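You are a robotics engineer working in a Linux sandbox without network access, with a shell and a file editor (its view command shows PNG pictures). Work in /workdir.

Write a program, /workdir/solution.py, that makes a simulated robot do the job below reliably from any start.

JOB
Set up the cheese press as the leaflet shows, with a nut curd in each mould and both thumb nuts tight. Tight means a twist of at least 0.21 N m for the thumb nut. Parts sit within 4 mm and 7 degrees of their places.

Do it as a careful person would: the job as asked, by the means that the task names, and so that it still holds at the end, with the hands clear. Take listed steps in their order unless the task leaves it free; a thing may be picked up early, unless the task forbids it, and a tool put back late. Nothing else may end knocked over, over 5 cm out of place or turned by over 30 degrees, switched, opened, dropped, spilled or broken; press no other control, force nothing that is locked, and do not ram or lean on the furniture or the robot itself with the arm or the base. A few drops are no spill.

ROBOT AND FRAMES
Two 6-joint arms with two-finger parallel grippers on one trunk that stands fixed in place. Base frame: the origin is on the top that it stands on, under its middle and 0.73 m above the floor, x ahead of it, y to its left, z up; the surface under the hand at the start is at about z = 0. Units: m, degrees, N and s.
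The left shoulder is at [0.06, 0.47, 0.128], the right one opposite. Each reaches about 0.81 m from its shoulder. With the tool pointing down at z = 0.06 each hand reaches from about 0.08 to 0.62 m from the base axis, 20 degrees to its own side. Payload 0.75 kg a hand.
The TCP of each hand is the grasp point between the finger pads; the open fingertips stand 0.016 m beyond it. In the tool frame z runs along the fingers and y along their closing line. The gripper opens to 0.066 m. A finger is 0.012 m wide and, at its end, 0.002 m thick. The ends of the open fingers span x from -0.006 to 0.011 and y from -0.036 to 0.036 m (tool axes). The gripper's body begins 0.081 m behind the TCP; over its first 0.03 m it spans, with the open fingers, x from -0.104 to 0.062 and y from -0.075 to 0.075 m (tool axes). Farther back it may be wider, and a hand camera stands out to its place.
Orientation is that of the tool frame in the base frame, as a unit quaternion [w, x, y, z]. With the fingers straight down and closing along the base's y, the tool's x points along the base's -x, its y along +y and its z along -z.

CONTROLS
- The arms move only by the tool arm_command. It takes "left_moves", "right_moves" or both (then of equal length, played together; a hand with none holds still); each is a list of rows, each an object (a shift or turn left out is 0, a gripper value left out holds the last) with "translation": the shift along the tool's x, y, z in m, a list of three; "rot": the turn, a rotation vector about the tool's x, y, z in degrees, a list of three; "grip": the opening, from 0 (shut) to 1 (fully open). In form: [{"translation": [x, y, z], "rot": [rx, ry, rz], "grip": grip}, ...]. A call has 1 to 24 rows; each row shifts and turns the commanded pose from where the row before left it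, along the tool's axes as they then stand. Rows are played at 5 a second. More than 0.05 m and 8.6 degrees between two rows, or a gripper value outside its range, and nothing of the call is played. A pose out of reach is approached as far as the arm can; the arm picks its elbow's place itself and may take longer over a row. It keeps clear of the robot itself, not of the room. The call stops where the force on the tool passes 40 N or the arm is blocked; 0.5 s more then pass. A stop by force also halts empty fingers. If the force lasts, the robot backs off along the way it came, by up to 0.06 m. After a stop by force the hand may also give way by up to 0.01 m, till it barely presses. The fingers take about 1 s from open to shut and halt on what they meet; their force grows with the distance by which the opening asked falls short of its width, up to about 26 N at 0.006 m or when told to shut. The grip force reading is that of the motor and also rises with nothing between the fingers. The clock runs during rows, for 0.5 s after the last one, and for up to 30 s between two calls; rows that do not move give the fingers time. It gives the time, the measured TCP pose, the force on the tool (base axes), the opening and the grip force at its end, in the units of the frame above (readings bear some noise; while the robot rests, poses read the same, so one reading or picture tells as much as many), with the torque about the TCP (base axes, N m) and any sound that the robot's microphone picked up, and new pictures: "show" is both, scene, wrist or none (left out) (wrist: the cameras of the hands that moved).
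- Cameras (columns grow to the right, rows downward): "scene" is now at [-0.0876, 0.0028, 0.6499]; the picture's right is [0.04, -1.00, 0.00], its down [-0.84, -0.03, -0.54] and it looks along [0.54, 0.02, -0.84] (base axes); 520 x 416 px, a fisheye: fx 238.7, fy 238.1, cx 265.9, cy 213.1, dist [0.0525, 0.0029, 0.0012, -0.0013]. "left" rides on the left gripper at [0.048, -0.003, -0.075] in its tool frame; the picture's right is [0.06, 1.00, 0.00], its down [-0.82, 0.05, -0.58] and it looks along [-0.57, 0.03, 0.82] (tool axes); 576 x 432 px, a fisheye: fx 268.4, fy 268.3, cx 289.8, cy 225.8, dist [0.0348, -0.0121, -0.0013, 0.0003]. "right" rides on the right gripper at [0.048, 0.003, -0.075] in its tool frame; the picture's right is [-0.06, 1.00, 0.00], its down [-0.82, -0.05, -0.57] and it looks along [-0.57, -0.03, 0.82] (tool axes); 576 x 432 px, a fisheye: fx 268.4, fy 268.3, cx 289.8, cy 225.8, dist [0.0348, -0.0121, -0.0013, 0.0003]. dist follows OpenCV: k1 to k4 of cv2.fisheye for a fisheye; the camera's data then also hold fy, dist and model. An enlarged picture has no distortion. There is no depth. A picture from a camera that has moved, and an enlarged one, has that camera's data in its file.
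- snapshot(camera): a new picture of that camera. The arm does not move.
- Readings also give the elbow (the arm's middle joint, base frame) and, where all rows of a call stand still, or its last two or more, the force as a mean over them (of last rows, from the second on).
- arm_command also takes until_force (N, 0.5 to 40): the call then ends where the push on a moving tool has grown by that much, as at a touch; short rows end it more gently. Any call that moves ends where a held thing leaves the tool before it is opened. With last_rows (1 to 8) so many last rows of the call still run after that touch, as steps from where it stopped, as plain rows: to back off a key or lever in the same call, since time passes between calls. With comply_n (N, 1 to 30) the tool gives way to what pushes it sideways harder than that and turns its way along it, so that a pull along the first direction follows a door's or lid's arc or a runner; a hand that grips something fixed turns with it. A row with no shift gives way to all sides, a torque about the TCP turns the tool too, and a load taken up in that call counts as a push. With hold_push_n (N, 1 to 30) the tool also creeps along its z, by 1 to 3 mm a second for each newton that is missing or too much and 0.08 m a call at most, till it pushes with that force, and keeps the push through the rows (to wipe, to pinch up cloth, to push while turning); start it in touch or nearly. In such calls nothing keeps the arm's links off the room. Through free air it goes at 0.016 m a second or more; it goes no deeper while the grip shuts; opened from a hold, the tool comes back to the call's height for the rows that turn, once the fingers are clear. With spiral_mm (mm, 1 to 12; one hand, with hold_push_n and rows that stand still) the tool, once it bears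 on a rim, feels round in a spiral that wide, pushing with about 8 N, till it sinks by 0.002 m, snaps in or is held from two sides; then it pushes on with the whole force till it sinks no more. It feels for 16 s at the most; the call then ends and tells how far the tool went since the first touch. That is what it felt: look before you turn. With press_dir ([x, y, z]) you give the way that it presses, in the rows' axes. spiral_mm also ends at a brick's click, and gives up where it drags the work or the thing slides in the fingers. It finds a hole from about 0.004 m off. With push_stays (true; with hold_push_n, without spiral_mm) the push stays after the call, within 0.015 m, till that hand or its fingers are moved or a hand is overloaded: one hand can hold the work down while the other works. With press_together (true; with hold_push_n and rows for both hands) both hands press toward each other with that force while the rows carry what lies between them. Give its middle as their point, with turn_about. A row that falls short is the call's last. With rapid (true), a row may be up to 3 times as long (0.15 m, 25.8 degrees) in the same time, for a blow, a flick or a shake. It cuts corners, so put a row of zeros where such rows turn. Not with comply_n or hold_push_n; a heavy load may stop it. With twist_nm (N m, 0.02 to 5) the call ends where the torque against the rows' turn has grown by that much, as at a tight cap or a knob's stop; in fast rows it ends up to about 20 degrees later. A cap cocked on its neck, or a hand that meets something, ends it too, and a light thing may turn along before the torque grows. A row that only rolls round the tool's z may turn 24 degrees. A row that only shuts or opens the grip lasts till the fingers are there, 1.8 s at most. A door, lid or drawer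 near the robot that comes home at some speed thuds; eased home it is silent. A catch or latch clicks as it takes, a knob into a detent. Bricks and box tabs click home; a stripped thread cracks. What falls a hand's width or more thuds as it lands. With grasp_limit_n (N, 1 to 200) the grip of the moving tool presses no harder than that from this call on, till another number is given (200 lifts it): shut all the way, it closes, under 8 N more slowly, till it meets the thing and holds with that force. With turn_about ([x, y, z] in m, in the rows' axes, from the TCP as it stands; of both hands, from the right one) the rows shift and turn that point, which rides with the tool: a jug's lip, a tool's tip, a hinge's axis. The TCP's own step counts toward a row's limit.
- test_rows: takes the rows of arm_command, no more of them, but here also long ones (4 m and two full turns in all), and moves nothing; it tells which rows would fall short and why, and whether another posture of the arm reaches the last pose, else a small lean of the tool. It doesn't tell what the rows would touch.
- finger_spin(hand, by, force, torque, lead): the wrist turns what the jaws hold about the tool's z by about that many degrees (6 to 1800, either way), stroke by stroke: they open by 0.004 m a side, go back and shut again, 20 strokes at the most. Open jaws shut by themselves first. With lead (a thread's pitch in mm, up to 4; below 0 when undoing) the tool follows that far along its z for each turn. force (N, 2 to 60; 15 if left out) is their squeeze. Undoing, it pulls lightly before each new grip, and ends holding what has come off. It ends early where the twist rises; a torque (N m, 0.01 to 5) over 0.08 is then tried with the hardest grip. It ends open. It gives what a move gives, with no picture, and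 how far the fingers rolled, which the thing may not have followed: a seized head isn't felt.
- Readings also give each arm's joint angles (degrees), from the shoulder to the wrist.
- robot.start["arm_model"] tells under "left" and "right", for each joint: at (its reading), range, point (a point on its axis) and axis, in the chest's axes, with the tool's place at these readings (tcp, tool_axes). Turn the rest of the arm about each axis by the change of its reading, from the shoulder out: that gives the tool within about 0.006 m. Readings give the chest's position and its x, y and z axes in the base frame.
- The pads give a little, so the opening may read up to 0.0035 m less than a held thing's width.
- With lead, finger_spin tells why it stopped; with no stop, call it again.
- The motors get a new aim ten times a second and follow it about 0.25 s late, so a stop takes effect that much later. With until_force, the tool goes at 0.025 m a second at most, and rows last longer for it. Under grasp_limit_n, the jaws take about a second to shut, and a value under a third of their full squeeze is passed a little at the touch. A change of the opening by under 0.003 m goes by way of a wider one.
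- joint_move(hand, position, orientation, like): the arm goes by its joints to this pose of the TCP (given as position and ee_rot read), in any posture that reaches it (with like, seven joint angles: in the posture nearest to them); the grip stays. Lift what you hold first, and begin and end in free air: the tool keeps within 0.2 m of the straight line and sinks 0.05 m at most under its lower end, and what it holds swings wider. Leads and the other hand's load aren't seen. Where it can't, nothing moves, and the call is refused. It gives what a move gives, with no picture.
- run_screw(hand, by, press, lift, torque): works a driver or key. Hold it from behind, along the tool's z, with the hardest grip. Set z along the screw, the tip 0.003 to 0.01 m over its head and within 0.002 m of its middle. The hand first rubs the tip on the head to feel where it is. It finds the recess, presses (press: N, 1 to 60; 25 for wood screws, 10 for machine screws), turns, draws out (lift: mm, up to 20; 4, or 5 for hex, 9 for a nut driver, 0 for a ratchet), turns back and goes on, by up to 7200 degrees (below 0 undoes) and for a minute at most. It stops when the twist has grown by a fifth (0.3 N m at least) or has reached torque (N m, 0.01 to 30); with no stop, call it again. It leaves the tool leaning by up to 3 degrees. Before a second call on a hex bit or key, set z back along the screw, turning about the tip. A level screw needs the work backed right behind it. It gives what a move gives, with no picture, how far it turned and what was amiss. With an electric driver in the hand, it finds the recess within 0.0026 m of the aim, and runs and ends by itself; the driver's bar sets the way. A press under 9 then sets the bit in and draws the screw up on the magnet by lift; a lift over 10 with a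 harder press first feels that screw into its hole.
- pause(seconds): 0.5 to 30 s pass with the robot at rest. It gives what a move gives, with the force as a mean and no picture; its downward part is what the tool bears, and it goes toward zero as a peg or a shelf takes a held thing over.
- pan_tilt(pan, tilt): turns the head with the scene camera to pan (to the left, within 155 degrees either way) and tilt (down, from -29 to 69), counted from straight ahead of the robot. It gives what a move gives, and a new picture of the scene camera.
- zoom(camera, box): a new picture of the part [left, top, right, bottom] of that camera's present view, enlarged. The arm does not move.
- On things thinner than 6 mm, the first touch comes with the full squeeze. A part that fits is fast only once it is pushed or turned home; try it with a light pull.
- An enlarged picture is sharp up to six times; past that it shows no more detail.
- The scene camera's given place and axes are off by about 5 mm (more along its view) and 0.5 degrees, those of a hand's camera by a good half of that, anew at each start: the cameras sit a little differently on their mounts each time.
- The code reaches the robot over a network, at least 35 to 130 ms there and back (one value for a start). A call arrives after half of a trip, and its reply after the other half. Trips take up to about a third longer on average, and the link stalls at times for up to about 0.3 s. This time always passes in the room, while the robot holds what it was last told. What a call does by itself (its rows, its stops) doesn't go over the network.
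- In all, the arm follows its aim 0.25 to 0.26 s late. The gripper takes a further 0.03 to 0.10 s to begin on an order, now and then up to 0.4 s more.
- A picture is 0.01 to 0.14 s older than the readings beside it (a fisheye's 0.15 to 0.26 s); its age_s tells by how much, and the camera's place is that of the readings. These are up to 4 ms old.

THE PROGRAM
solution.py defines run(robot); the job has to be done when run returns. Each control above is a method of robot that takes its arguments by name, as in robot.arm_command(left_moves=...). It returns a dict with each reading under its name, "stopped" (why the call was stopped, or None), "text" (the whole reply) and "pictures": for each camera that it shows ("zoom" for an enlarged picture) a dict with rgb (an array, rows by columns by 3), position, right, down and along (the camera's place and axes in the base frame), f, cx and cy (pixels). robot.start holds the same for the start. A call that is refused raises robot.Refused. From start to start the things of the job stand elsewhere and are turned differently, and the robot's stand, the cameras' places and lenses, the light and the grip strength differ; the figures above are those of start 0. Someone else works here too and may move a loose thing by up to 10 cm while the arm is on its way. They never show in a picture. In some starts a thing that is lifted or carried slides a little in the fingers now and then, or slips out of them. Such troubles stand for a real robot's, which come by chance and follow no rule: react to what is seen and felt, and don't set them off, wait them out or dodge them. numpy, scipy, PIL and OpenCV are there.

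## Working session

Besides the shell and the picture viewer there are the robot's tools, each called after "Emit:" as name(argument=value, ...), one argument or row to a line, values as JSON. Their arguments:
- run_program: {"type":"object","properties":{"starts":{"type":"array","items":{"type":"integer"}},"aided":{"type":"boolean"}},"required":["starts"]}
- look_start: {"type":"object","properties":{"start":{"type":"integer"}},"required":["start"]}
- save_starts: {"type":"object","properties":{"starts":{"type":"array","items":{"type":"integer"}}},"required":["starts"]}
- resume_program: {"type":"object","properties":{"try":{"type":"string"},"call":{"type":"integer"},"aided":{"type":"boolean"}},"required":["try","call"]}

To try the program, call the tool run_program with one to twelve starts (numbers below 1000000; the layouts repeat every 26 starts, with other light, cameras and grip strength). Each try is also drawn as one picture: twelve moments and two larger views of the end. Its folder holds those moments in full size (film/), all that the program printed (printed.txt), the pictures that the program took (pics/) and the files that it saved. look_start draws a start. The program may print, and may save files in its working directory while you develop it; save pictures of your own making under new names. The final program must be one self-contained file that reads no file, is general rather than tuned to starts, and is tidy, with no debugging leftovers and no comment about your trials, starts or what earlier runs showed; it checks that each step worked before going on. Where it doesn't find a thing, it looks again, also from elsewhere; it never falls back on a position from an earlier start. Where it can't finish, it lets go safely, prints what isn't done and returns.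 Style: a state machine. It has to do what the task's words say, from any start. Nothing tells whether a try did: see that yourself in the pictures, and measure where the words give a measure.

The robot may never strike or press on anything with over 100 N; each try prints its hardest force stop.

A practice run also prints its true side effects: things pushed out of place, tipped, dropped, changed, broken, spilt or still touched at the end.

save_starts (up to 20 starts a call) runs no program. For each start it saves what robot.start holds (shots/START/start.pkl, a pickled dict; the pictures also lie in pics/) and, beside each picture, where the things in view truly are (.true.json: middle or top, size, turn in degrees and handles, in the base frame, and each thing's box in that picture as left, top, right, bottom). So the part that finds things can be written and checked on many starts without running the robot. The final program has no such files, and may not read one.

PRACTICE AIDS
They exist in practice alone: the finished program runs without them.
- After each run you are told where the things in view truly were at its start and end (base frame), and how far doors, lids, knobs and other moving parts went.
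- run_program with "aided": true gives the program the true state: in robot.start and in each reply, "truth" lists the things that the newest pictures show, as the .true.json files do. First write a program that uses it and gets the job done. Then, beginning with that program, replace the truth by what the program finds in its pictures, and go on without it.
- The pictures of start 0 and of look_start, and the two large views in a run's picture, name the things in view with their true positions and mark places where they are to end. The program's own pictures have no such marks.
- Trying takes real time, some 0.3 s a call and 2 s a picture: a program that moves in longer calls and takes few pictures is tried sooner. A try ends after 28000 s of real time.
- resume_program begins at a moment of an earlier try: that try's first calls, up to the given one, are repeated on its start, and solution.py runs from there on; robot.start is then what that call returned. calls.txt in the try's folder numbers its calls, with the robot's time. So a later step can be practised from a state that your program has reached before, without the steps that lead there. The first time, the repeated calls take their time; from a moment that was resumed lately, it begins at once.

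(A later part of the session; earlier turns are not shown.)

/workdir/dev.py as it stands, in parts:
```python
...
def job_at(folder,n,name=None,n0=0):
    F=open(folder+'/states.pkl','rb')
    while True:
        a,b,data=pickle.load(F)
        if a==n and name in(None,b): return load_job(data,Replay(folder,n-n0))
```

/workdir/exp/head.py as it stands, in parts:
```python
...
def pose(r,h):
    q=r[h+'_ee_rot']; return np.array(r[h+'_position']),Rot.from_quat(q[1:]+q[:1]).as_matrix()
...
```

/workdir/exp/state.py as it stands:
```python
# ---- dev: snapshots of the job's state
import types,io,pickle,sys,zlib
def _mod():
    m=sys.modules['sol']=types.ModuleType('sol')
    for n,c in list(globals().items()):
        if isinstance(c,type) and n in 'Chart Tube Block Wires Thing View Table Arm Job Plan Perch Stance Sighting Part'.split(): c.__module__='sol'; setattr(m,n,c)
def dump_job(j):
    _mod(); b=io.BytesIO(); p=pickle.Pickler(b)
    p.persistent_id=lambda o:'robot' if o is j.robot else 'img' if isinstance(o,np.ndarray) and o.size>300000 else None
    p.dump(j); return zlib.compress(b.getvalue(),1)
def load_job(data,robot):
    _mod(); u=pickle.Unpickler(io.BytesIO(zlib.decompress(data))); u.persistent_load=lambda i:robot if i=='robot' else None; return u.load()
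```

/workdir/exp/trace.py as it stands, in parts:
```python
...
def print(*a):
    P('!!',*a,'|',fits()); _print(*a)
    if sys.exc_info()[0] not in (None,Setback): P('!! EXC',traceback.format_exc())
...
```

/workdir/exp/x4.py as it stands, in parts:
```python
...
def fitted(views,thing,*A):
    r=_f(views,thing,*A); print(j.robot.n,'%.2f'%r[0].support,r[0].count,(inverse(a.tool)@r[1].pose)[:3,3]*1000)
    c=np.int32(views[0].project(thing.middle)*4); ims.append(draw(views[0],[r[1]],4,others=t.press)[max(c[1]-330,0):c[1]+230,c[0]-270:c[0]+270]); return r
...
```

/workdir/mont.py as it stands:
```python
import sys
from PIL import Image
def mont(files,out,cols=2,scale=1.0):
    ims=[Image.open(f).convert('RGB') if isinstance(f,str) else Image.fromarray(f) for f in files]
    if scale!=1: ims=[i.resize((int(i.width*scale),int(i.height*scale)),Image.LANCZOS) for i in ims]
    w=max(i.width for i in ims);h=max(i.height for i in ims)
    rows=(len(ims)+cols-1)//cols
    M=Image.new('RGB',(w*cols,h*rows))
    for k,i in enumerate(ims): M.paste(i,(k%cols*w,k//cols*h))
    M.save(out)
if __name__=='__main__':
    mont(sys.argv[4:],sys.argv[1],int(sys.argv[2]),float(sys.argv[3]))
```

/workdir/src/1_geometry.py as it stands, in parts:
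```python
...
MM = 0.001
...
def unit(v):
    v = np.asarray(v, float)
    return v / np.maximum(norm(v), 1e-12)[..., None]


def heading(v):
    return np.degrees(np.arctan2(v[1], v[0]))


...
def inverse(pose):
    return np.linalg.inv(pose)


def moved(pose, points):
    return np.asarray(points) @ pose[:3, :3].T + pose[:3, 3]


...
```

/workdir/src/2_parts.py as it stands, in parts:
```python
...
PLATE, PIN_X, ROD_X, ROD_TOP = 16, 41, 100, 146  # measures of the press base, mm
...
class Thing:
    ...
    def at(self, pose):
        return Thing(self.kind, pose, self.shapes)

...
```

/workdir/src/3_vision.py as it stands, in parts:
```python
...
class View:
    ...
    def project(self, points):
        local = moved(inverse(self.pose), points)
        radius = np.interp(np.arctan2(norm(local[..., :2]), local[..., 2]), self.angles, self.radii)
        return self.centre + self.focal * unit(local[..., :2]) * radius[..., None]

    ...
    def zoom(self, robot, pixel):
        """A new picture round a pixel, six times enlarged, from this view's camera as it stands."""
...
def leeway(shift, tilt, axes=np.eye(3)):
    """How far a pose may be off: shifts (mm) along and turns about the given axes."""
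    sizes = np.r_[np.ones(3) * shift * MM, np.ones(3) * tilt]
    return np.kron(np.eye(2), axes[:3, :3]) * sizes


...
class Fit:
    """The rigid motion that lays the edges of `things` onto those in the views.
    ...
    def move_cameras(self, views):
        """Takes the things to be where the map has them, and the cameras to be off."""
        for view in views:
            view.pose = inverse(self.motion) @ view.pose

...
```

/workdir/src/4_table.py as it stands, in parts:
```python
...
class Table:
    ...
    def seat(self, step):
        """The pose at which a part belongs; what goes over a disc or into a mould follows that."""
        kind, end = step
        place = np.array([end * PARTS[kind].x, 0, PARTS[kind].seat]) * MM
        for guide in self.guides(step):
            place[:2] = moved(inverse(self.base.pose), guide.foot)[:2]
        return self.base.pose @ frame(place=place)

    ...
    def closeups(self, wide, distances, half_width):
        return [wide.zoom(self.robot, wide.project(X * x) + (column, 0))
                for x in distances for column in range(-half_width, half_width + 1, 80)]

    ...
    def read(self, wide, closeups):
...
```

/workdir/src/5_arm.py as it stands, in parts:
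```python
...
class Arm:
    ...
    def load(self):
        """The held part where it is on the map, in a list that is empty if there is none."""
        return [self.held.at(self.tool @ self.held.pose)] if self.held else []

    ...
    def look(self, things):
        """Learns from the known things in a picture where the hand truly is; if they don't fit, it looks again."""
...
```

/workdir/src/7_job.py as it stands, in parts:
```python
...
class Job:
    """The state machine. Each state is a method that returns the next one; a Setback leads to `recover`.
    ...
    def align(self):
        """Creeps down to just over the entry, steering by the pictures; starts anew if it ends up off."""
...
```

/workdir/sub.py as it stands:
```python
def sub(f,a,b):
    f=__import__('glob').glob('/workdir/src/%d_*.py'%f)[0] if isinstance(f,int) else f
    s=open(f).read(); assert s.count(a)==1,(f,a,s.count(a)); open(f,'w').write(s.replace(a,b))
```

View /workdir/v/a.png

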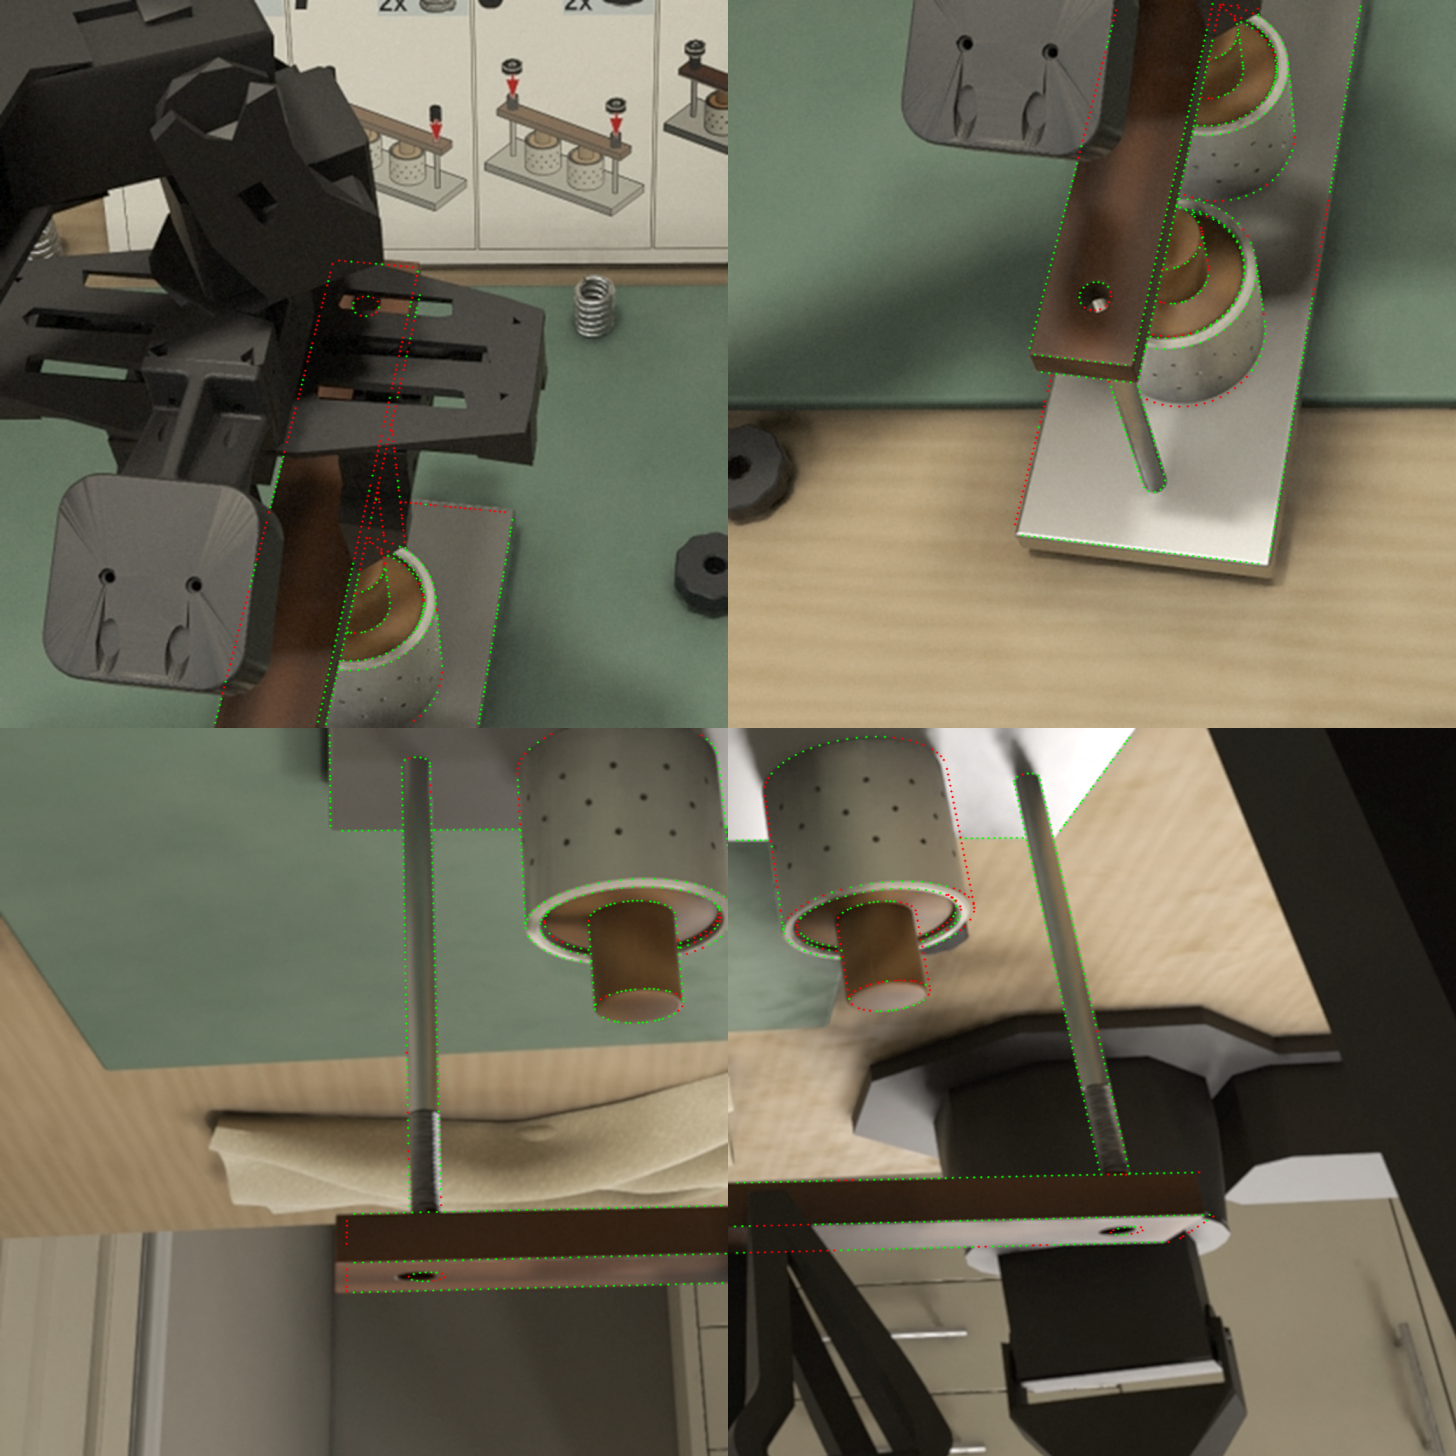

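```bash
cd /workdir && cat > /tmp/e.py <<'EOF'
from sub import sub
sub(7,'''            Fit(views, table.press, leeway(0.7, 0.1), tips.mean(0), arm.load, starts=10).move_cameras(views)
            closeups += views
        bar = arm.held.at(table.seat(self.plan.step) @ inverse(self.seat) @ arm.load[0].pose)
        fit = Fit(closeups, [bar], leeway(2, 0.8), bar.middle, [table.base], starts=30)
        self.seat = arm.load[0].pose @ inverse(fit.motion @ bar.pose) @ table.seat(self.plan.step)
''','''            Fit(views, table.press, leeway(1.5, 0.15), tips.mean(0), arm.load, starts=100).move_cameras(views)
            closeups.append(views)
        bar = arm.held.at(table.seat(self.plan.step) @ inverse(self.seat) @ arm.load[0].pose)
        broadside, endwise = sorted(closeups, key=lambda views: abs(unit(views[0].eye - bar.middle) @ bar.pose[:3, 0]))
        lengthwise, crosswise = leeway([4, 0.5, 0.5], 0.2, bar.pose), leeway([0.02, 2, 2], 0.8, bar.pose)
        for views, spread in [(broadside + endwise, leeway(2, 0.8)), (broadside, lengthwise),
                              (broadside + endwise, crosswise)]:
            _, bar = fitted(views, bar, spread, bar.middle, [table.base], 60)
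        self.seat = arm.load[0].pose @ inverse(bar.pose) @ table.seat(self.plan.step)
''')
EOF
PYTHONPATH=. python3 /tmp/e.py
cat > exp/x9.py <<'EOF'
exec(open('dev.py').read())
from multiprocessing import Pool
def one(d):
    out=[]
    F=open(d+'/states.pkl','rb'); st=[]
    try:
        while True:
            a,b,data=pickle.load(F)
            if b=='align': st.append((a,data))
    except EOFError: pass
    class Dummy: pass
    first=None
    for a,data in st:
        j=load_job(data,Dummy())
        if j.kind=='bar' and j.plan.step: first=a;break
    if first is None: return d,[]
    j=job_at(d,first,'align'); j.robot.stop=first+100
    def mfa(self):
        arm, table = self.arm, self.table
        tips = moved(table.base.pose, np.array([(-ROD_X, 0, ROD_TOP - 25), (ROD_X, 0, ROD_TOP - 25)]) * MM)
        other, = (a for a in self.arms if a is not arm)
        sets=[]
        for wide in (table.overview, other.look(table.things)):
            sets.append([wide.zoom(self.robot, pixel) for pixel in wide.project(tips)])
        bar0 = arm.held.at(table.seat(self.plan.step) @ inverse(self.seat) @ arm.load[0].pose)
        def show(b):
            r=inverse(table.seat(self.plan.step))@b.pose
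            return '[%.1f %.1f %.1f y%.2f]'%(*r[:3,3]*1000,(heading(r[:3,0])+90)%180-90)
        s=''; cl=[]
        for views in sets:
            views=[copy.copy(v) for v in views]
            f=Fit(views, table.press, leeway(1.5,.15), tips.mean(0), arm.load, starts=100); f.move_cameras(views); cl.append(views); s+=' %.2f'%f.support
        bar=bar0
        broadside, endwise = sorted(cl, key=lambda views: abs(unit(views[0].eye - bar.middle) @ bar.pose[:3, 0]))
        s+=' B=%s'%('head' if broadside is cl[0] else 'hand')
        f,b1=fitted(broadside+endwise,bar,leeway(2,.8),bar.middle,[table.base],60); s+=' joint %.2f%s'%(f.support,show(b1))
        f,b2=fitted(broadside,b1,leeway([4,.001,.001],.001,bar.pose),bar.middle,[table.base],60); s+=' A %.2f%s'%(f.support,show(b2))
        f,b2=fitted(broadside,b1,leeway([4,.5,.5],.2,bar.pose),bar.middle,[table.base],60); s+=' B %.2f%s'%(f.support,show(b2))
        f,b3=fitted(broadside+endwise,b2,leeway([.02,2,2],.8,bar.pose),bar.middle,[table.base],60); s+=' C %.2f%s'%(f.support,show(b3))
        cl=[]
        for views in sets:
            Fit(views, table.press, leeway(.7,.1), tips.mean(0), arm.load, starts=10).move_cameras(views); cl+=views
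        fit = Fit(cl, [bar0], leeway(2, 0.8), bar0.middle, [table.base], starts=30)
        s+=' old '+show(bar0.at(fit.motion@bar0.pose))
        out.append(s)
        self.seat = arm.load[0].pose @ inverse(fit.motion @ bar0.pose) @ table.seat(self.plan.step)
        if len(out)>=4: raise KeyboardInterrupt
    Job.measure_from_aside=mfa
    try: j.align()
    except KeyboardInterrupt: pass
    return d+' yaw %.0f'%heading(j.table.base.pose[:3,0]),out
ds=['runs/'+x for x in sys.argv[1:]]
with Pool(2) as p:
    for d,out in p.imap(one,ds):
        print(d)
        for o in out: print(' ',o)
EOF
OMP_NUM_THREADS=1 timeout 550 python3 exp/x9.py 048_start{165,185,65,66,67} 049_start{222,223,226,228,231} 050_start{211,212,215,217,218,213}
```

```text
runs/048_start165 yaw 172
   0.73 0.70 B=hand joint 0.73[1.0 0.6 80.5 y-0.25] A 0.87[-0.7 0.7 80.5 y-0.25] B 0.87[-0.6 0.3 80.4 y-0.29] C 0.72[-0.6 0.6 80.5 y-0.22] old [1.1 0.6 80.7 y-0.29]
   0.68 0.70 B=hand joint 0.72[-0.0 0.1 57.4 y0.28] A 0.87[-1.9 0.1 57.4 y0.28] B 0.87[-1.9 -0.3 57.3 y0.22] C 0.71[-1.9 0.1 57.4 y0.28] old [0.1 0.1 57.4 y0.27]
runs/048_start185 yaw 10
   0.76 0.78 B=hand joint 0.76[-0.4 -1.7 80.3 y-0.19] A 0.85[-0.4 -1.7 80.3 y-0.19] B 0.85[-0.4 -2.0 80.3 y-0.23] C 0.76[-0.4 -1.7 80.3 y-0.19] old [-0.3 -1.7 80.3 y-0.19]
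   0.73 0.78 B=hand joint 0.73[0.1 -0.4 56.2 y-0.31] A 0.84[0.1 -0.4 56.2 y-0.31] B 0.84[0.0 -0.7 56.1 y-0.34] C 0.73[0.0 -0.4 56.2 y-0.30] old [0.1 -0.4 56.1 y-0.30]
runs/048_start65 yaw 83
   0.76 0.73 B=head joint 0.74[3.0 0.1 83.1 y0.33] A 0.79[-1.0 0.0 83.1 y0.33] B 0.80[-0.9 0.2 83.3 y0.23] C 0.72[-0.9 -0.1 82.7 y0.27] old [-0.7 -0.0 82.7 y0.30]
   0.75 0.72 B=head joint 0.74[3.2 0.5 57.3 y0.21] A 0.76[-0.4 0.5 57.3 y0.21] B 0.77[-0.3 0.7 57.5 y0.12] C 0.74[-0.3 0.4 56.8 y0.23] old [-0.2 0.4 56.9 y0.23]
runs/048_start66 yaw 92
   0.58 0.39 B=head joint 0.43[0.2 -0.4 73.0 y-0.05] A 0.66[0.3 -0.4 73.0 y-0.05] B 0.68[0.1 -0.2 73.7 y-0.02] C 0.43[0.1 -0.4 73.0 y-0.05] old [0.3 -0.1 73.0 y-0.02]
   0.59 0.40 B=head joint 0.41[1.7 2.3 56.9 y0.43] A 0.69[1.6 2.3 56.9 y0.43] B 0.70[1.3 2.5 57.5 y0.48] C 0.41[1.3 2.3 57.1 y0.47] old [1.7 2.3 56.7 y0.44]
   0.58 0.40 B=head joint 0.46[-0.5 -2.7 77.3 y-0.13] A 0.68[-0.7 -2.7 77.3 y-0.13] B 0.71[-1.3 -2.3 78.2 y-0.02] C 0.44[-1.3 -2.6 77.5 y-0.08] old [-0.6 -2.5 77.0 y-0.12]
   0.59 0.41 B=head joint 0.42[-0.9 1.1 58.2 y0.13] A 0.70[-1.0 1.1 58.2 y0.13] B 0.70[-1.0 1.3 58.6 y0.14] C 0.42[-1.0 1.3 58.4 y0.14] old [-0.8 1.3 58.0 y0.16]
runs/048_start67 yaw 89
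   0.78 0.73 B=head joint 0.80[0.1 0.3 80.6 y-0.16] A 0.83[-0.0 0.3 80.6 y-0.16] B 0.85[-0.1 0.0 80.5 y-0.26] C 0.79[-0.1 0.3 80.6 y-0.16] old [2.8 0.4 80.9 y-0.16]
   0.78 0.75 B=head joint 0.81[-3.0 -0.3 58.6 y0.06] A 0.82[-3.2 -0.3 58.6 y0.06] B 0.84[-3.2 -0.6 58.4 y-0.03] C 0.81[-3.2 -0.3 58.6 y0.08] old [-3.0 -0.3 58.5 y0.05]
   0.78 0.74 B=head joint 0.83[-0.4 0.1 74.0 y0.01] A 0.86[-0.6 0.1 74.0 y0.01] B 0.88[-0.6 -0.2 73.8 y-0.08] C 0.83[-0.6 0.1 73.9 y0.01] old [-0.4 0.1 74.0 y0.02]
   0.77 0.74 B=head joint 0.81[0.2 -0.2 57.4 y-0.20] A 0.82[0.0 -0.2 57.4 y-0.20] B 0.83[0.0 -0.4 57.3 y-0.30] C 0.81[0.0 -0.2 57.4 y-0.19] old [0.2 -0.2 57.3 y-0.20]
runs/049_start222 yaw 91
   0.66 0.75 B=head joint 0.72[-0.6 0.6 81.5 y-0.21] A 0.69[-0.3 0.6 81.5 y-0.21] B 0.71[-0.4 0.8 82.0 y-0.24] C 0.72[-0.4 0.6 81.5 y-0.21] old [-0.6 0.9 81.2 y-0.21]
   0.63 0.74 B=head joint 0.73[-0.8 -0.3 59.9 y0.05] A 0.69[-0.4 -0.3 59.9 y0.05] B 0.70[-0.8 -0.0 60.8 y0.13] C 0.73[-0.8 -0.3 59.9 y0.05] old [-0.7 0.0 59.6 y0.07]
runs/049_start223 yaw 90
   0.76 0.78 B=head joint 0.87[-1.6 -0.1 80.9 y0.26] A 0.87[-1.7 -0.1 80.9 y0.26] B 0.88[-1.7 -0.2 80.8 y0.18] C 0.87[-1.7 -0.1 80.9 y0.26] old [-1.7 0.5 81.6 y0.78]
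   0.76 0.80 B=head joint 0.84[-0.1 0.1 57.6 y-0.47] A 0.83[-0.2 0.1 57.6 y-0.47] B 0.83[-0.2 0.1 57.6 y-0.56] C 0.84[-0.1 0.1 57.6 y-0.47] old [-0.0 0.1 57.6 y-0.48]
runs/049_start226 yaw 91
   0.72 0.70 B=head joint 0.71[-0.2 -0.1 76.5 y-0.00] A 0.68[-0.5 -0.1 76.5 y-0.00] B 0.71[-0.5 -0.0 76.8 y-0.10] C 0.70[-0.5 -0.1 76.5 y-0.01] old [-0.3 -0.1 76.5 y0.00]
   0.72 0.69 B=head joint 0.68[5.0 -1.1 58.3 y0.02] A 0.71[-0.1 -1.1 58.3 y0.02] B 0.73[-0.0 -0.9 58.7 y0.01] C 0.65[-0.1 -1.0 58.2 y-0.11] old [5.0 -1.1 58.3 y0.03]
   0.72 0.70 B=head joint 0.70[-2.2 0.3 66.5 y-0.14] A 0.71[-4.7 0.3 66.5 y-0.14] B 0.72[-4.7 0.4 66.6 y-0.20] C 0.70[-4.7 0.3 66.3 y-0.15] old [-2.3 0.3 66.5 y-0.13]
   0.72 0.69 B=head joint 0.71[-2.5 -0.2 56.7 y0.00] A 0.69[-2.7 -0.2 56.7 y0.00] B 0.72[-2.7 -0.2 56.9 y-0.08] C 0.71[-2.7 -0.2 56.7 y0.00] old [-2.5 -0.2 56.7 y0.01]
runs/049_start228 yaw 24
   0.73 0.75 B=hand joint 0.75[1.3 -0.5 80.2 y0.14] A 0.84[0.7 -0.5 80.2 y0.14] B 0.84[0.4 -1.0 80.0 y0.06] C 0.73[0.4 -0.6 80.1 y0.10] old [0.6 0.7 82.9 y0.13]
   0.73 0.76 B=head joint 0.72[0.9 -0.9 56.2 y-0.02] A 0.64[1.0 -0.9 56.2 y-0.02] B 0.64[0.9 -0.8 56.6 y-0.07] C 0.72[0.9 -0.9 56.2 y-0.02] old [0.3 0.2 58.9 y-0.03]
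runs/049_start231 yaw 90
   0.76 0.76 B=head joint 0.76[-0.0 -0.7 77.8 y-0.02] A 0.77[-0.2 -0.7 77.8 y-0.02] B 0.78[-0.2 -0.8 77.7 y-0.12] C 0.76[-0.2 -0.7 77.7 y-0.02] old [-0.4 -0.1 78.5 y0.15]
   0.77 0.76 B=head joint 0.77[0.2 -1.0 55.2 y0.05] A 0.75[-0.0 -1.0 55.2 y0.05] B 0.76[0.0 -0.9 55.4 y-0.06] C 0.77[0.0 -1.0 55.2 y0.05] old [-0.6 -0.8 55.9 y0.17]
   0.77 0.76 B=head joint 0.79[1.5 0.2 70.3 y-0.29] A 0.77[1.3 0.2 70.3 y-0.29] B 0.79[1.3 0.1 70.3 y-0.38] C 0.78[1.3 0.2 70.3 y-0.29] old [1.4 0.2 70.3 y-0.28]
   0.76 0.77 B=head joint 0.78[0.3 -0.1 58.6 y0.15] A 0.78[0.1 -0.1 58.6 y0.15] B 0.79[0.1 -0.1 58.7 y0.07] C 0.78[0.2 -0.1 58.6 y0.15] old [0.2 0.4 59.4 y0.04]
runs/050_start211 yaw 10
   0.74 0.79 B=hand joint 0.76[-1.2 -0.2 83.6 y0.21] A 0.84[-1.3 -0.2 83.6 y0.21] B 0.84[-1.4 -0.5 83.5 y0.23] C 0.76[-1.4 -0.2 83.6 y0.21] old [-1.2 -0.2 83.5 y0.21]
   0.70 0.78 B=hand joint 0.74[0.1 0.0 57.4 y0.04] A 0.82[-0.0 0.0 57.4 y0.04] B 0.82[-0.1 -0.3 57.4 y0.03] C 0.74[-0.1 0.0 57.4 y0.04] old [0.1 0.0 57.4 y0.04]
runs/050_start212 yaw 90
   0.78 0.78 B=head joint 0.80[0.0 -0.6 81.6 y-0.02] A 0.78[0.0 -0.6 81.6 y-0.02] B 0.79[0.0 -0.6 81.5 y-0.08] C 0.80[0.0 -0.6 81.6 y-0.02] old [-0.2 0.3 82.6 y0.72]
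   0.79 0.79 B=head joint 0.80[0.1 -0.7 56.7 y-0.82] A 0.77[0.0 -0.7 56.7 y-0.82] B 0.77[0.1 -0.7 56.8 y-0.88] C 0.80[0.1 -0.8 56.7 y-0.82] old [0.1 -0.7 56.8 y-0.77]
   0.78 0.78 B=head joint 0.84[-0.5 -0.5 68.7 y-0.18] A 0.83[-0.5 -0.5 68.7 y-0.18] B 0.84[-0.5 -0.4 68.8 y-0.26] C 0.84[-0.5 -0.5 68.7 y-0.18] old [-0.5 -0.2 69.0 y-0.08]
   0.78 0.79 B=head joint 0.80[0.0 -0.2 57.5 y-0.17] A 0.77[-0.1 -0.2 57.5 y-0.17] B 0.77[-0.1 -0.1 57.6 y-0.25] C 0.80[-0.1 -0.2 57.5 y-0.17] old [-7.0 0.0 57.8 y-0.14]
runs/050_start215 yaw 41
   0.75 0.72 B=head joint 0.77[0.0 -3.2 76.5 y-0.01] A 0.75[0.1 -3.2 76.5 y-0.01] B 0.76[0.1 -3.4 76.5 y0.10] C 0.77[0.1 -3.2 76.5 y-0.02] old [-0.1 -3.1 76.6 y-0.01]
   0.75 0.72 B=head joint 0.75[1.2 0.3 58.2 y0.02] A 0.72[1.4 0.3 58.2 y0.02] B 0.73[1.4 0.2 58.2 y0.13] C 0.75[1.4 0.3 58.2 y0.00] old [1.2 0.5 58.3 y0.04]
   0.75 0.72 B=head joint 0.77[0.4 0.2 69.0 y-0.30] A 0.74[0.5 0.2 69.0 y-0.30] B 0.76[0.5 0.1 69.0 y-0.16] C 0.77[0.5 0.2 69.0 y-0.31] old [0.3 0.3 69.1 y-0.29]
   0.76 0.72 B=head joint 0.76[-0.8 -0.2 58.0 y0.12] A 0.73[-0.7 -0.2 58.0 y0.12] B 0.74[-0.7 -0.2 58.0 y0.24] C 0.75[-0.7 -0.2 58.0 y0.11] old [-0.9 -0.0 58.1 y0.12]
runs/050_start217 yaw 173
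   0.71 0.65 B=hand joint 0.71[2.2 -1.4 77.4 y-0.03] A 0.84[-0.4 -1.4 77.4 y-0.03] B 0.84[-0.4 -1.9 77.3 y0.01] C 0.70[-0.4 -1.4 77.4 y-0.03] old [2.5 -1.3 78.2 y-0.08]
   0.67 0.65 B=hand joint 0.70[-0.1 -0.4 57.5 y0.38] A 0.82[-3.3 -0.4 57.5 y0.38] B 0.83[-3.3 -1.0 57.3 y0.34] C 0.69[-3.3 -0.4 57.5 y0.37] old [-0.2 -0.3 58.1 y0.30]
runs/050_start218 yaw 90
   0.76 0.72 B=head joint 0.79[0.4 0.0 78.1 y0.24] A 0.82[0.1 -0.0 78.1 y0.24] B 0.84[0.1 0.1 78.4 y0.17] C 0.79[0.1 -0.0 78.1 y0.26] old [0.4 -0.0 78.1 y0.25]
   0.75 0.71 B=head joint 0.79[1.5 0.1 57.8 y0.13] A 0.82[-0.8 0.1 57.8 y0.13] B 0.82[-0.8 0.2 57.9 y0.10] C 0.78[-0.8 0.0 57.5 y0.15] old [0.4 0.1 57.5 y0.14]
runs/050_start213 yaw 90
   0.76 0.75 B=head joint 0.77[1.8 -1.2 74.9 y0.20] A 0.79[-0.6 -1.2 74.9 y0.20] B 0.79[-0.6 -1.3 74.8 y0.17] C 0.76[-0.6 -1.3 74.6 y0.22] old [-0.3 -1.2 74.6 y0.22]
   0.76 0.74 B=head joint 0.78[0.3 -0.1 55.5 y-0.09] A 0.76[0.1 -0.1 55.5 y-0.09] B 0.78[0.0 -0.2 55.5 y-0.14] C 0.78[0.1 -0.1 55.5 y-0.09] old [0.3 -0.1 55.5 y-0.09]
```

```bash
cd /workdir && cat > /tmp/e.py <<'EOF'
from sub import sub
sub(7,'''        broadside, endwise = sorted(closeups, key=lambda views: abs(unit(views[0].eye - bar.middle) @ bar.pose[:3, 0]))
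        lengthwise, crosswise = leeway([4, 0.5, 0.5], 0.2, bar.pose), leeway([0.02, 2, 2], 0.8, bar.pose)
        for views, spread in [(broadside + endwise, leeway(2, 0.8)), (broadside, lengthwise),
                              (broadside + endwise, crosswise)]:
            _, bar = fitted(views, bar, spread, bar.middle, [table.base], 60)
''','''        _, bar = fitted(sum(closeups, []), bar, leeway(2, 0.8), bar.middle, [table.base], 60)
        broadside = min(closeups, key=lambda views: abs(unit(views[0].eye - bar.middle) @ bar.pose[:3, 0]))
        _, bar = fitted(broadside, bar, leeway([4, 0.001, 0.001], 0.001, bar.pose), bar.middle, [table.base], 60)
''')
EOF
PYTHONPATH=. python3 /tmp/e.py
awk '/== bar/{f=1} /== spring/{f=0} f' runs/048_start66/log.txt | grep -E "meas|end |Setback|==|^\[" | cut -c1-330 | head; grep -m3 map runs/048_start66/log.txt | cut -c1-200;  grep -m1 map runs/049_start222/log.txt | cut -c1-200; cat src/4_table.py
```

```text
== bar ('bar', 0) left cost 1.2 at [395.5  12.1  10.4] tilt 0 pitch 0 x -22 spot None
[574 858s] reach
!! Setback in reach: the bar is no longer where it was | all:0.36/162[0.6,0.2,0.7] bar:0.14/146[-2.6,0.2,0.,] col0.22
[578 876s] recover
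[582 882s] survey
== bar ('bar', 0) right cost 8.3 at [450.   -6.2   9.9] tilt 0 pitch 15 x -44 spot None
[596 891s] reach
[606 933s] grasp
[607 934s] lift
[609 936s] carry
   map 13 of 13 [('base', 155, 148, 79, 7), ('bar', 396, 12, 16, 0), ('disc', 198, -120, 15, 0), ('disc', 294, -321, 15, 0), ('curd', 169, -346, 19, 18), ('curd', 386, 276, 24, 0), ('follower', 259, -
   map 12 of 12 []
   map 12 of 12 [('disc', 119, -44, 5, 0)]
   map 13 of 13 [('base', 159, 150, 80, 8), ('bar', 400, 13, 16, 0), ('disc', 201, -118, 15, 0), ('disc', 296, -319, 15, 0), ('curd', 171, -344, 20, 19), ('curd', 391, 277, 24, 0), ('follower', 317, 2
# ---------------------------------------------------------------- the map of the table

Sighting = namedtuple("Sighting", "score thing")
LIKELY, CERTAIN = 1.0, 1.35  # scores of a sighting: up to 1 for its edges and up to 1 for its colour


def best_of(sightings, count=1):
    return sorted(itertools.starmap(Sighting, sightings), key=lambda sighting: -sighting.score)[:count]


class Table:
    """What is known of the room: board, press base, leaflet, the loose parts and the seated ones."""

    def __init__(self, robot, arms):
        self.robot = robot
        self.fixtures = [Thing("flange", frame())]
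        self.fixtures += [Thing("pedestal", frame(place=arm.shoulder * [1, 1, 0])) for arm in arms]
        self.board = self.base = self.leaflet = self.overview = None
        self.chart = self.chart_at_grasp = None
        self.loose, self.seated = [], {}
        self.doubtful = set()  # the steps whose parts may or may not be in their seats
        self.refuted = []  # the loose parts that were not as they seemed
        self.astray = set()  # the kinds of which a part has gone astray, and may now rest in any way
        self.side_views = []  # from the resting hands, to confirm such a part

    @property
    def open_steps(self):
        return [step for step in STEPS if step not in self.seated]

    def next_up(self):
        """The open steps of the kind that comes next, and the loose parts of that kind."""
        kinds = [kind for kind, _ in self.open_steps[:1]]
        return ([step for step in self.open_steps if step[0] in kinds],
                [part for part in self.loose if part.kind in kinds])

    def skipped(self):
        """The open steps that would have to go under a part that is seated."""
        return [step for step in self.open_steps if any(goes_over(later, step) for later in self.seated)]

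    def bears(self, step):
        """Whether a seated part rests on that of a step, or is held by it, and so shows that it is there."""
        return any(goes_over(later, step) for later in self.seated if later[0] != "curd")

    def askew(self):
        """The moulds that stand tipped on their discs, with their steps."""
        return {part: step for part in self.loose for step in self.open_steps
                if part.kind == step[0] == "mould" and norm(part.foot - self.seat(step)[:3, 3]) < 12 * MM}

    def foreseen(self, kind):
        """The table as it will be when the parts of a kind have their turn."""
        later, earlier = copy.copy(self), list(PARTS)[:list(PARTS).index(kind)]
        later.seated = {step: Thing(step[0], self.seat(step)) for step in STEPS if step[0] in earlier} | self.seated
        later.loose = [part for part in self.loose if part.kind not in earlier]
        return later

    @property
    def press(self):
        return [self.base, *self.seated.values()]

    @property
    def things(self):
        return [self.board, *self.press, *self.loose]

    def beyond(self, thing, points):
        """How far points lie outside the outline of the board or the base; below zero inside it."""
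        gaps = np.abs(moved(inverse(thing.pose), points)[..., :2]) - thing.shapes[0].half[:2]
        return norm(np.maximum(gaps, 0)) + np.minimum(gaps.max(-1), 0)

    def bare_ground(self, points, margin=0.0):
        return BOARD_TOP * (self.beyond(self.board, points) < margin)

    def ground(self, points, margin=0.0):
        plate = points[..., 2] - moved(inverse(self.base.pose), points)[..., 2] + PLATE * MM
        return np.where(self.beyond(self.base, points) < margin, plate, self.bare_ground(points, margin))

    def obstacles(self, without=()):
        things = [Thing("trunk", frame()), *self.fixtures, self.leaflet, *self.press, *self.loose]
        return np.vstack([thing.skin() for thing in things if thing not in without])

    def guides(self, step):
        return [thing for key, thing in self.seated.items() if key == (PARTS[step[0]].guide, step[1])]

    def seat(self, step):
        """The pose at which a part belongs; what goes over a disc or into a mould follows that."""
        kind, end = step
        place = np.array([end * PARTS[kind].x, 0, PARTS[kind].seat]) * MM
        for guide in self.guides(step):
            place[:2] = moved(inverse(self.base.pose), guide.foot)[:2]
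        return self.base.pose @ frame(place=place)

    # Finding things

    def survey(self):
        """Maps everything anew with the scene camera."""
        wide = View(self.robot.pan_tilt(pan=0, tilt=57)["pictures"]["scene"], "scene")
        if self.overview:
            wide.pose = self.overview.pose @ inverse(self.overview.given) @ wide.given
        self.read(wide, self.closeups(wide, (0.17, 0.4), 120))

    def closeups(self, wide, distances, half_width):
        return [wide.zoom(self.robot, wide.project(X * x) + (column, 0))
                for x in distances for column in range(-half_width, half_width + 1, 80)]

    def whole_chart(self):
        """The scene camera's chart of the table out to its edges."""
        return Chart(self.overview, self.closeups(self.overview, (0, 0.17, 0.4), 200))

    def read(self, wide, closeups):
        if not self.overview:
            self.board = self.find_board(Chart(wide, closeups))
            fit = Fit(closeups, [self.board], leeway([6, 6, 9], 0.6), wide.eye, starts=60, spacing=10)
            if fit.support < 0.3:
                raise Setback("the prep board is not to be seen")
            fit.move_cameras([wide, *closeups])
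        self.overview = wide
        self.chart = chart = Chart(wide, closeups)
        self.board = self.refined(chart, self.board, sliding(2, 0.3)).thing
        self.find_base(chart)
        self.find_leaflet(chart)
        self.check_seats(chart)
        for thing in [*self.fixtures, self.leaflet, *self.press]:
            chart.explain(thing)
        for kind in ("bar", "disc", "curd", "follower", "mould", "spring", "nut"):
            self.find_loose(chart, kind)

    def look_for(self, kind, chart):
        """Adds what a further picture shows of a missing part."""
        if self.doubtful:
            self.check_seats(chart)
        for thing in [*self.fixtures, self.leaflet, *self.press, *self.loose]:
            chart.explain(thing)
        self.astray.add(kind)
        self.find_loose(chart, kind)

    def take(self, part, step):
        self.loose.remove(part)
        self.doubtful |= {step} - {None}
        self.chart_at_grasp = self.chart

    def refute(self, part):
        self.loose.remove(part)
        self.refuted.append(part)
        self.astray.add(part.kind)

    def refined(self, chart, thing, spread, starts=12):
        others = [other for other in self.things if other and other.kind != thing.kind]
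        views = chart.views + self.side_views * (thing.kind in self.astray)
        fit, thing = fitted(views, thing, spread, thing.middle if thing.kind in PARTS else thing.foot, others, starts)
        return Sighting(fit.support, thing)

    @staticmethod
    def find_board(chart):
        patches, count = ndimage.label(ndimage.binary_opening(coloured_like("board", chart.numbers), iterations=2))
        if not count:
            raise Setback("the prep board is not to be seen")
        sizes = np.bincount(patches[patches > 0])
        middle, sides, yaw = cv2.minAreaRect(np.float32(chart.POINTS[sizes[patches] > sizes.max() / 20][:, :2]))
        return Thing("board", frame(turn(Z * (yaw + 90 * (sides[0] < sides[1]))), (*middle, 0)))

    def find_leaflet(self, chart):
        """The leaflet leans back on its stand behind the board; the arms have to keep clear of it."""
        behind = self.board.pose[:3, 1] * np.sign(self.board.pose[0, 1])
        leaning = frame(turn(Z * (heading(behind) - 90)) @ turn(X * 54.7)) @ frame(place=SHAPES["leaflet"][0].half * Y)
        guesses = [frame(turn(Z * yaw), self.board.foot + 0.21 * behind) @ leaning for yaw in range(-4, 5, 2)]
        (_, self.leaflet), = best_of(chart.matches(Thing("leaflet", pose), 0.12)[0] for pose in guesses)

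    def find_base(self, chart):
        """Follows the base with all that is on it; where that fits poorly, looks for a better place."""
        self.base = self.base or Thing("base", self.scan_for_base(chart).pose)
        score, base = self.fit_press(chart, self.base)
        if score < 0.6:
            (score, base), = best_of([(score + 0.05, base), self.fit_press(chart, self.scan_for_base(chart))])
        if score < 0.35:
            raise Setback("the press base is not to be seen")
        motion = base.pose @ inverse(self.base.pose)
        for thing in self.press:
            thing.pose = motion @ thing.pose

    def fit_press(self, chart, guess):
        """Fits the whole press near a guess for its base, and then the base alone, as the parts have some play."""
        ends = frame(turn(Z * 180 * (guess.pose[:3, 0] @ self.base.pose[:3, 0] < 0)))
        base, *parts = (thing.at(guess.pose @ ends @ inverse(self.base.pose) @ thing.pose) for thing in self.press)
        base = self.as_lit(base)
        fit = Fit(chart.views, [base, *parts], sliding(1.5, 0.7), base.foot, self.loose, starts=12)
        return Sighting(fit.support, self.refined(chart, base.at(fit.motion @ base.pose), sliding(0.5, 0.15)).thing)

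    def as_lit(self, base):
        """The base as the scene camera shows it: in a glare, its outline is that of the flat part of its top."""
        view, points = self.overview, base.skin()
        glaring = tones(view.colours(view.project(points)[None]))[0, :, 0] > view.green[0] + 0.55
        seen = view.sees(points, self.seated.values())
        plate = Block(247, 87, PLATE) if (glaring & seen).sum() > 0.18 * seen.sum() else SHAPES["base"][0]
        return Thing("base", base.pose, [plate, *SHAPES["base"][1:]])

    def scan_for_base(self, chart):
        place = self.board.foot + BOARD_TOP * Z
        plates = [Thing("base", frame(turn(Z * yaw), place), SHAPES["base"][:1]) for yaw in range(0, 180, 4)]
        hints = best_of((chart.matches(plate, 0.4)[0] for plate in plates), 3)
        (_, base), = best_of(self.refined(chart, self.as_lit(plate), sliding(3, 2), 40)
                             for _, hint in hints for plate in standing(hint, self.bare_ground))
        if base.axis[2] < 0.9999:  # it rests on the table and on the board's edge
            leaning = min(standing(base, self.bare_ground), key=lambda guess: angle_between(guess.axis, base.axis))
            return self.refined(chart, leaning, leeway([1, 1, 0.2], 0.5), 60).thing
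        if base.foot[2] < MM or self.beyond(self.board, base.skin()).max() < 10 * MM:
            return base
        dipped = self.dipped(chart, base)
        return dipped if angle_between(Z, dipped.axis) > 0.4 else base

    def dipped(self, chart, base):
        """Fits a base that juts over an edge of the board: it may dip toward that edge, about its far side."""
        points = moved(inverse(self.board.pose), base.skin())
        out = max((X, Y, -X, -Y), key=lambda side: (points @ side).max() - abs(side @ self.board.shapes[0].half))
        out = self.board.pose[:3, :3] @ out
        hinge = base.foot + out * (((base.skin() - base.foot) @ out).min() + 20 * MM)
        fit = Fit(chart.views, [base], leeway([2, 2, 0.1], [0.05, 1, 0.6], turn(Z * heading(out))), hinge, starts=60)
        return base.at(fit.motion @ base.pose)

    def check_seats(self, chart):
        """Follows the seated parts within their play, and looks whether they are really there."""
        for step in [step for step in STEPS[::-1] if step in self.seated or step in self.doubtful]:
            if step in self.seated and any(goes_over(later, step) for later in self.doubtful):
                continue
            part, spread = Thing(step[0], self.seat(step)), sliding(0.7, 0.1)
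            known = self.seated.pop(step, part)
            if part.kind == "nut":
                part, spread = known, leeway([0.2, 0.2, 1], 0.1, self.base.pose)
            fit, part = fitted(chart.views, part, spread, part.middle, self.things, starts=12)
            coloured = colour_match(chart.views, part, self.things) > 0.4
            outlined = fit.support > 0.7 and fit.count > 200
            if outlined or coloured and fit.support > (0.3 if part.kind == "curd" else 0.45):
                self.doubtful.discard(step)
            elif fit.count > 60 and fit.support < 0.3 and not self.bears(step):
                self.doubtful.add(step)
            if step in self.doubtful:
                self.astray.add(part.kind)
            else:
                self.seated[step] = part if fit.support > 0.5 else known

    def find_loose(self, chart, kind):
        """Finds the parts of a kind that are not seated. One that is hidden now is taken to be where it was seen."""
        count = sum(step[0] == kind for step in self.open_steps)
        known = [part for part in self.loose if part.kind == kind]
        self.loose = [part for part in self.loose if part.kind != kind]
        found = [Sighting(LIKELY, part) if chart.hides(part) else self.rated(chart, part, 0.7) for part in known]
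        if sum(score > CERTAIN for score, _ in found) < count:
            found = [(score + 0.2, part) for score, part in found if score >= LIKELY] + self.scan(chart, kind)
        for score, part in best_of(found, len(found)):
            if score >= LIKELY and count and all(norm(part.middle - other.middle) > 15 * MM for other in self.loose):
                self.loose.append(part)
                chart.explain(part)
                count -= 1

    def scan(self, chart, kind):
        """Sightings of a kind of part anywhere in a chart."""
        count = 4
        if kind in self.astray:
            count, chart = 8, chart.reopened(self.chart_at_grasp)
            for part in [part for part in self.press if part.kind == kind]:
                chart.explain(part)
        samples = [part.at(shifted(part.pose, self.board.foot + BOARD_TOP * Z)) for part in upright(kind, 4)]
        hints = best_of((match for sample in samples for match in chart.matches(sample, 0.7, count)), count)
        found = [self.identify(chart, hint) for score, hint in hints if score > 0.15]
        for step in [step for step in self.doubtful if step[0] == kind == "mould"]:  # it may be tipped on its disc
            support, mould = self.refined(chart, Thing(kind, self.seat(step)), leeway(3, 7), 300)
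            found.append(Sighting(2 * support * (colour_match(chart.views, mould, self.things) > 0.4), mould))
        return found

    def rated(self, chart, guess, doubt):
        """A part fitted near a guess, with how well its edges and its colour agree with the pictures."""
        support, part = self.refined(chart, guess, resting_leeway(guess, doubt, chart.eye))
        if part.kind == "spring":
            support += 3 * coil_match(chart.views, part, self.things) - 0.7
        if part.kind in self.astray:
            support -= self.denial(part)
        refuted = sum(norm(part.middle - other.middle) < 6 * MM and angle_between(part.axis, other.axis) < 10
                      for other in self.refuted)
        return Sighting(support + chart.matches(part, 0)[0][0] - 0.1 * (part.axis[2] < 0.99) - 0.2 * refuted, part)

    def denial(self, part):
        """How strongly it speaks against a sighting that it lacks its colour from aside, or reaches into the press."""
        colour = colour_match(self.side_views, part, self.things) if self.side_views else 1
        inside = np.any([thing.blocks(part.middle, part.core()) for thing in self.press], axis=0)
        return max(0.5 - colour, 0) + inside.mean()

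    def identify(self, chart, hint):
        """How a part rests near the place of a hint: standing, lying, or propped on something."""
        best = Sighting(0.0, hint)
        _, hint = chart.matches(hint, 0.025)[0]
        for guesses, doubt, handicap in self.postures(chart, hint):
            (score, part), = best_of(self.rated(chart, guess, doubt) for guess in guesses)
            best, = best_of([best, (score - handicap, part)])
            if best.score > CERTAIN + 0.2 * (hint.kind in self.astray):
                break
        return best

    def postures(self, chart, hint):
        """Groups of ways to rest about there, the usual ones first, each with a doubt in mm and a handicap."""
        def likeliest(parts, shift=0, count=4):
            matches = [chart.matches(part.at(shifted(part.pose, shift)), 0.012)[0] for part in parts]
            return [part for _, part in best_of(matches, count)]

        place, astray = np.r_[hint.middle[:2], self.ground(hint.middle)], hint.kind in self.astray
        usual = likeliest(standing(hint, self.ground))
        usual += [part.flipped() for part in usual if astray and part.kind in ONE_WAY_UP]
        yield usual, 1.5, 0
        if hint.kind != "bar":
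            yield likeliest(toppled(hint.kind, 15), place), 1.5, 0
        if astray:
            guesses, props = usual + likeliest(propped(hint), place, 10), cKDTree(self.obstacles())
            sight = (chart.eye - hint.middle) / (chart.eye - hint.middle)[2]
            raised = [part.at(shifted(part.pose, sight * rise * MM)) for part in guesses for rise in range(12, 130, 12)]
            raised = [part for part in raised if props.query(part.skin())[0].min() < 6 * MM]
            yield sorted(guesses + raised, key=self.denial)[:24], 4, 0.12


def standing(hint, ground):
    """The ways in which a thing stands on its underside about there: on the lowest plane over the ground."""
    flat, boxy = frame(turn(Z * heading(hint.pose[:3, 0])), hint.foot * [1, 1, 0]), isinstance(hint.shapes[0], Block)
    if boxy:
        sole = np.mgrid[-1:1:60j, -1:1:40j, 0:1].reshape(3, -1).T * hint.shapes[0].half @ flat[:3, :3].T
    else:
        sole = np.vstack([ring(24) * share * tube.radius + tube.low * Z
                          for tube in hint.shapes for share in np.linspace(0.05, 0.95, 10)])
    planes = []
    for nudge in np.vstack([0 * X, ring(4) * 6 * MM]):
        foot = flat[:3, 3] + nudge
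        heights = ground(foot + sole)
        plane = Z * heights[0]
        if np.ptp(heights) > MM:
            plane = linprog(Z, -sole * [1, 1, 0] - Z, sole[:, 2] - heights, bounds=(None, None)).x
        if all(norm((plane - other) * [0.03, 0.03, 1]) > 2 * MM for other in planes):
            planes.append(plane)
            rotation = swing(Z, Z - plane * [1, 1, 0]) @ flat[:3, :3]
            if not boxy:
                rotation = turn(Z * heading(-plane)) @ turn(Y * angle_between(Z, rotation[:, 2]))
            yield hint.at(frame(rotation, foot + plane * Z))


def tilted(kind, tilts, yaws):
    """A part that rests over the origin, in each of these attitudes."""
    parts = [Thing(kind, frame(turn(Z * yaw) @ turn(Y * tilt))) for tilt in tilts for yaw in yaws]
    return [part.at(shifted(part.pose, -np.r_[part.middle[:2], part.skin()[:, 2].min()])) for part in parts]


def upright(kind, yaw_step):
    return tilted(kind, [0], range(0, 180, yaw_step if kind == "bar" else 180))


def toppled(kind, yaw_step):
    return tilted(kind, SIDE_TILTS.get(kind, [90]), range(0, 360 if kind in ONE_WAY_UP else 180, yaw_step))


def propped(hint):
    if hint.kind == "bar":
        return tilted("bar", range(-24, 25, 5), heading(hint.pose[:3, 0]) + np.arange(-16, 17, 4))
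    return tilted(hint.kind, range(16, 170 if hint.kind in ONE_WAY_UP else 90, 21), range(0, 360, 24))


def resting_leeway(part, shift, eye):
    """How far a resting part may be off its supposed pose, given a doubt in mm about its place.

    With a great doubt it may rest on anything, and so be nearer to the eye that saw it or farther off.
    """
    if shift > 3:
        return leeway([2, 2, shift], 3 if part.kind == "bar" else 7, swing(Z, eye - part.middle))
    if abs(part.axis[2]) > 0.9995:
        return leeway([shift, shift, 0.2], [0.1, 0.1, shift])
    if any(abs(angle_between(Z, part.axis) - tilt) < 2 for tilt in SIDE_TILTS.get(part.kind, [90])):
        return leeway([shift, shift, 0.3], [0.5, 0.5, 4 * shift])
    return leeway([shift, shift, 0.5], shift * (0.7 if part.kind == "bar" else 1.5))
```

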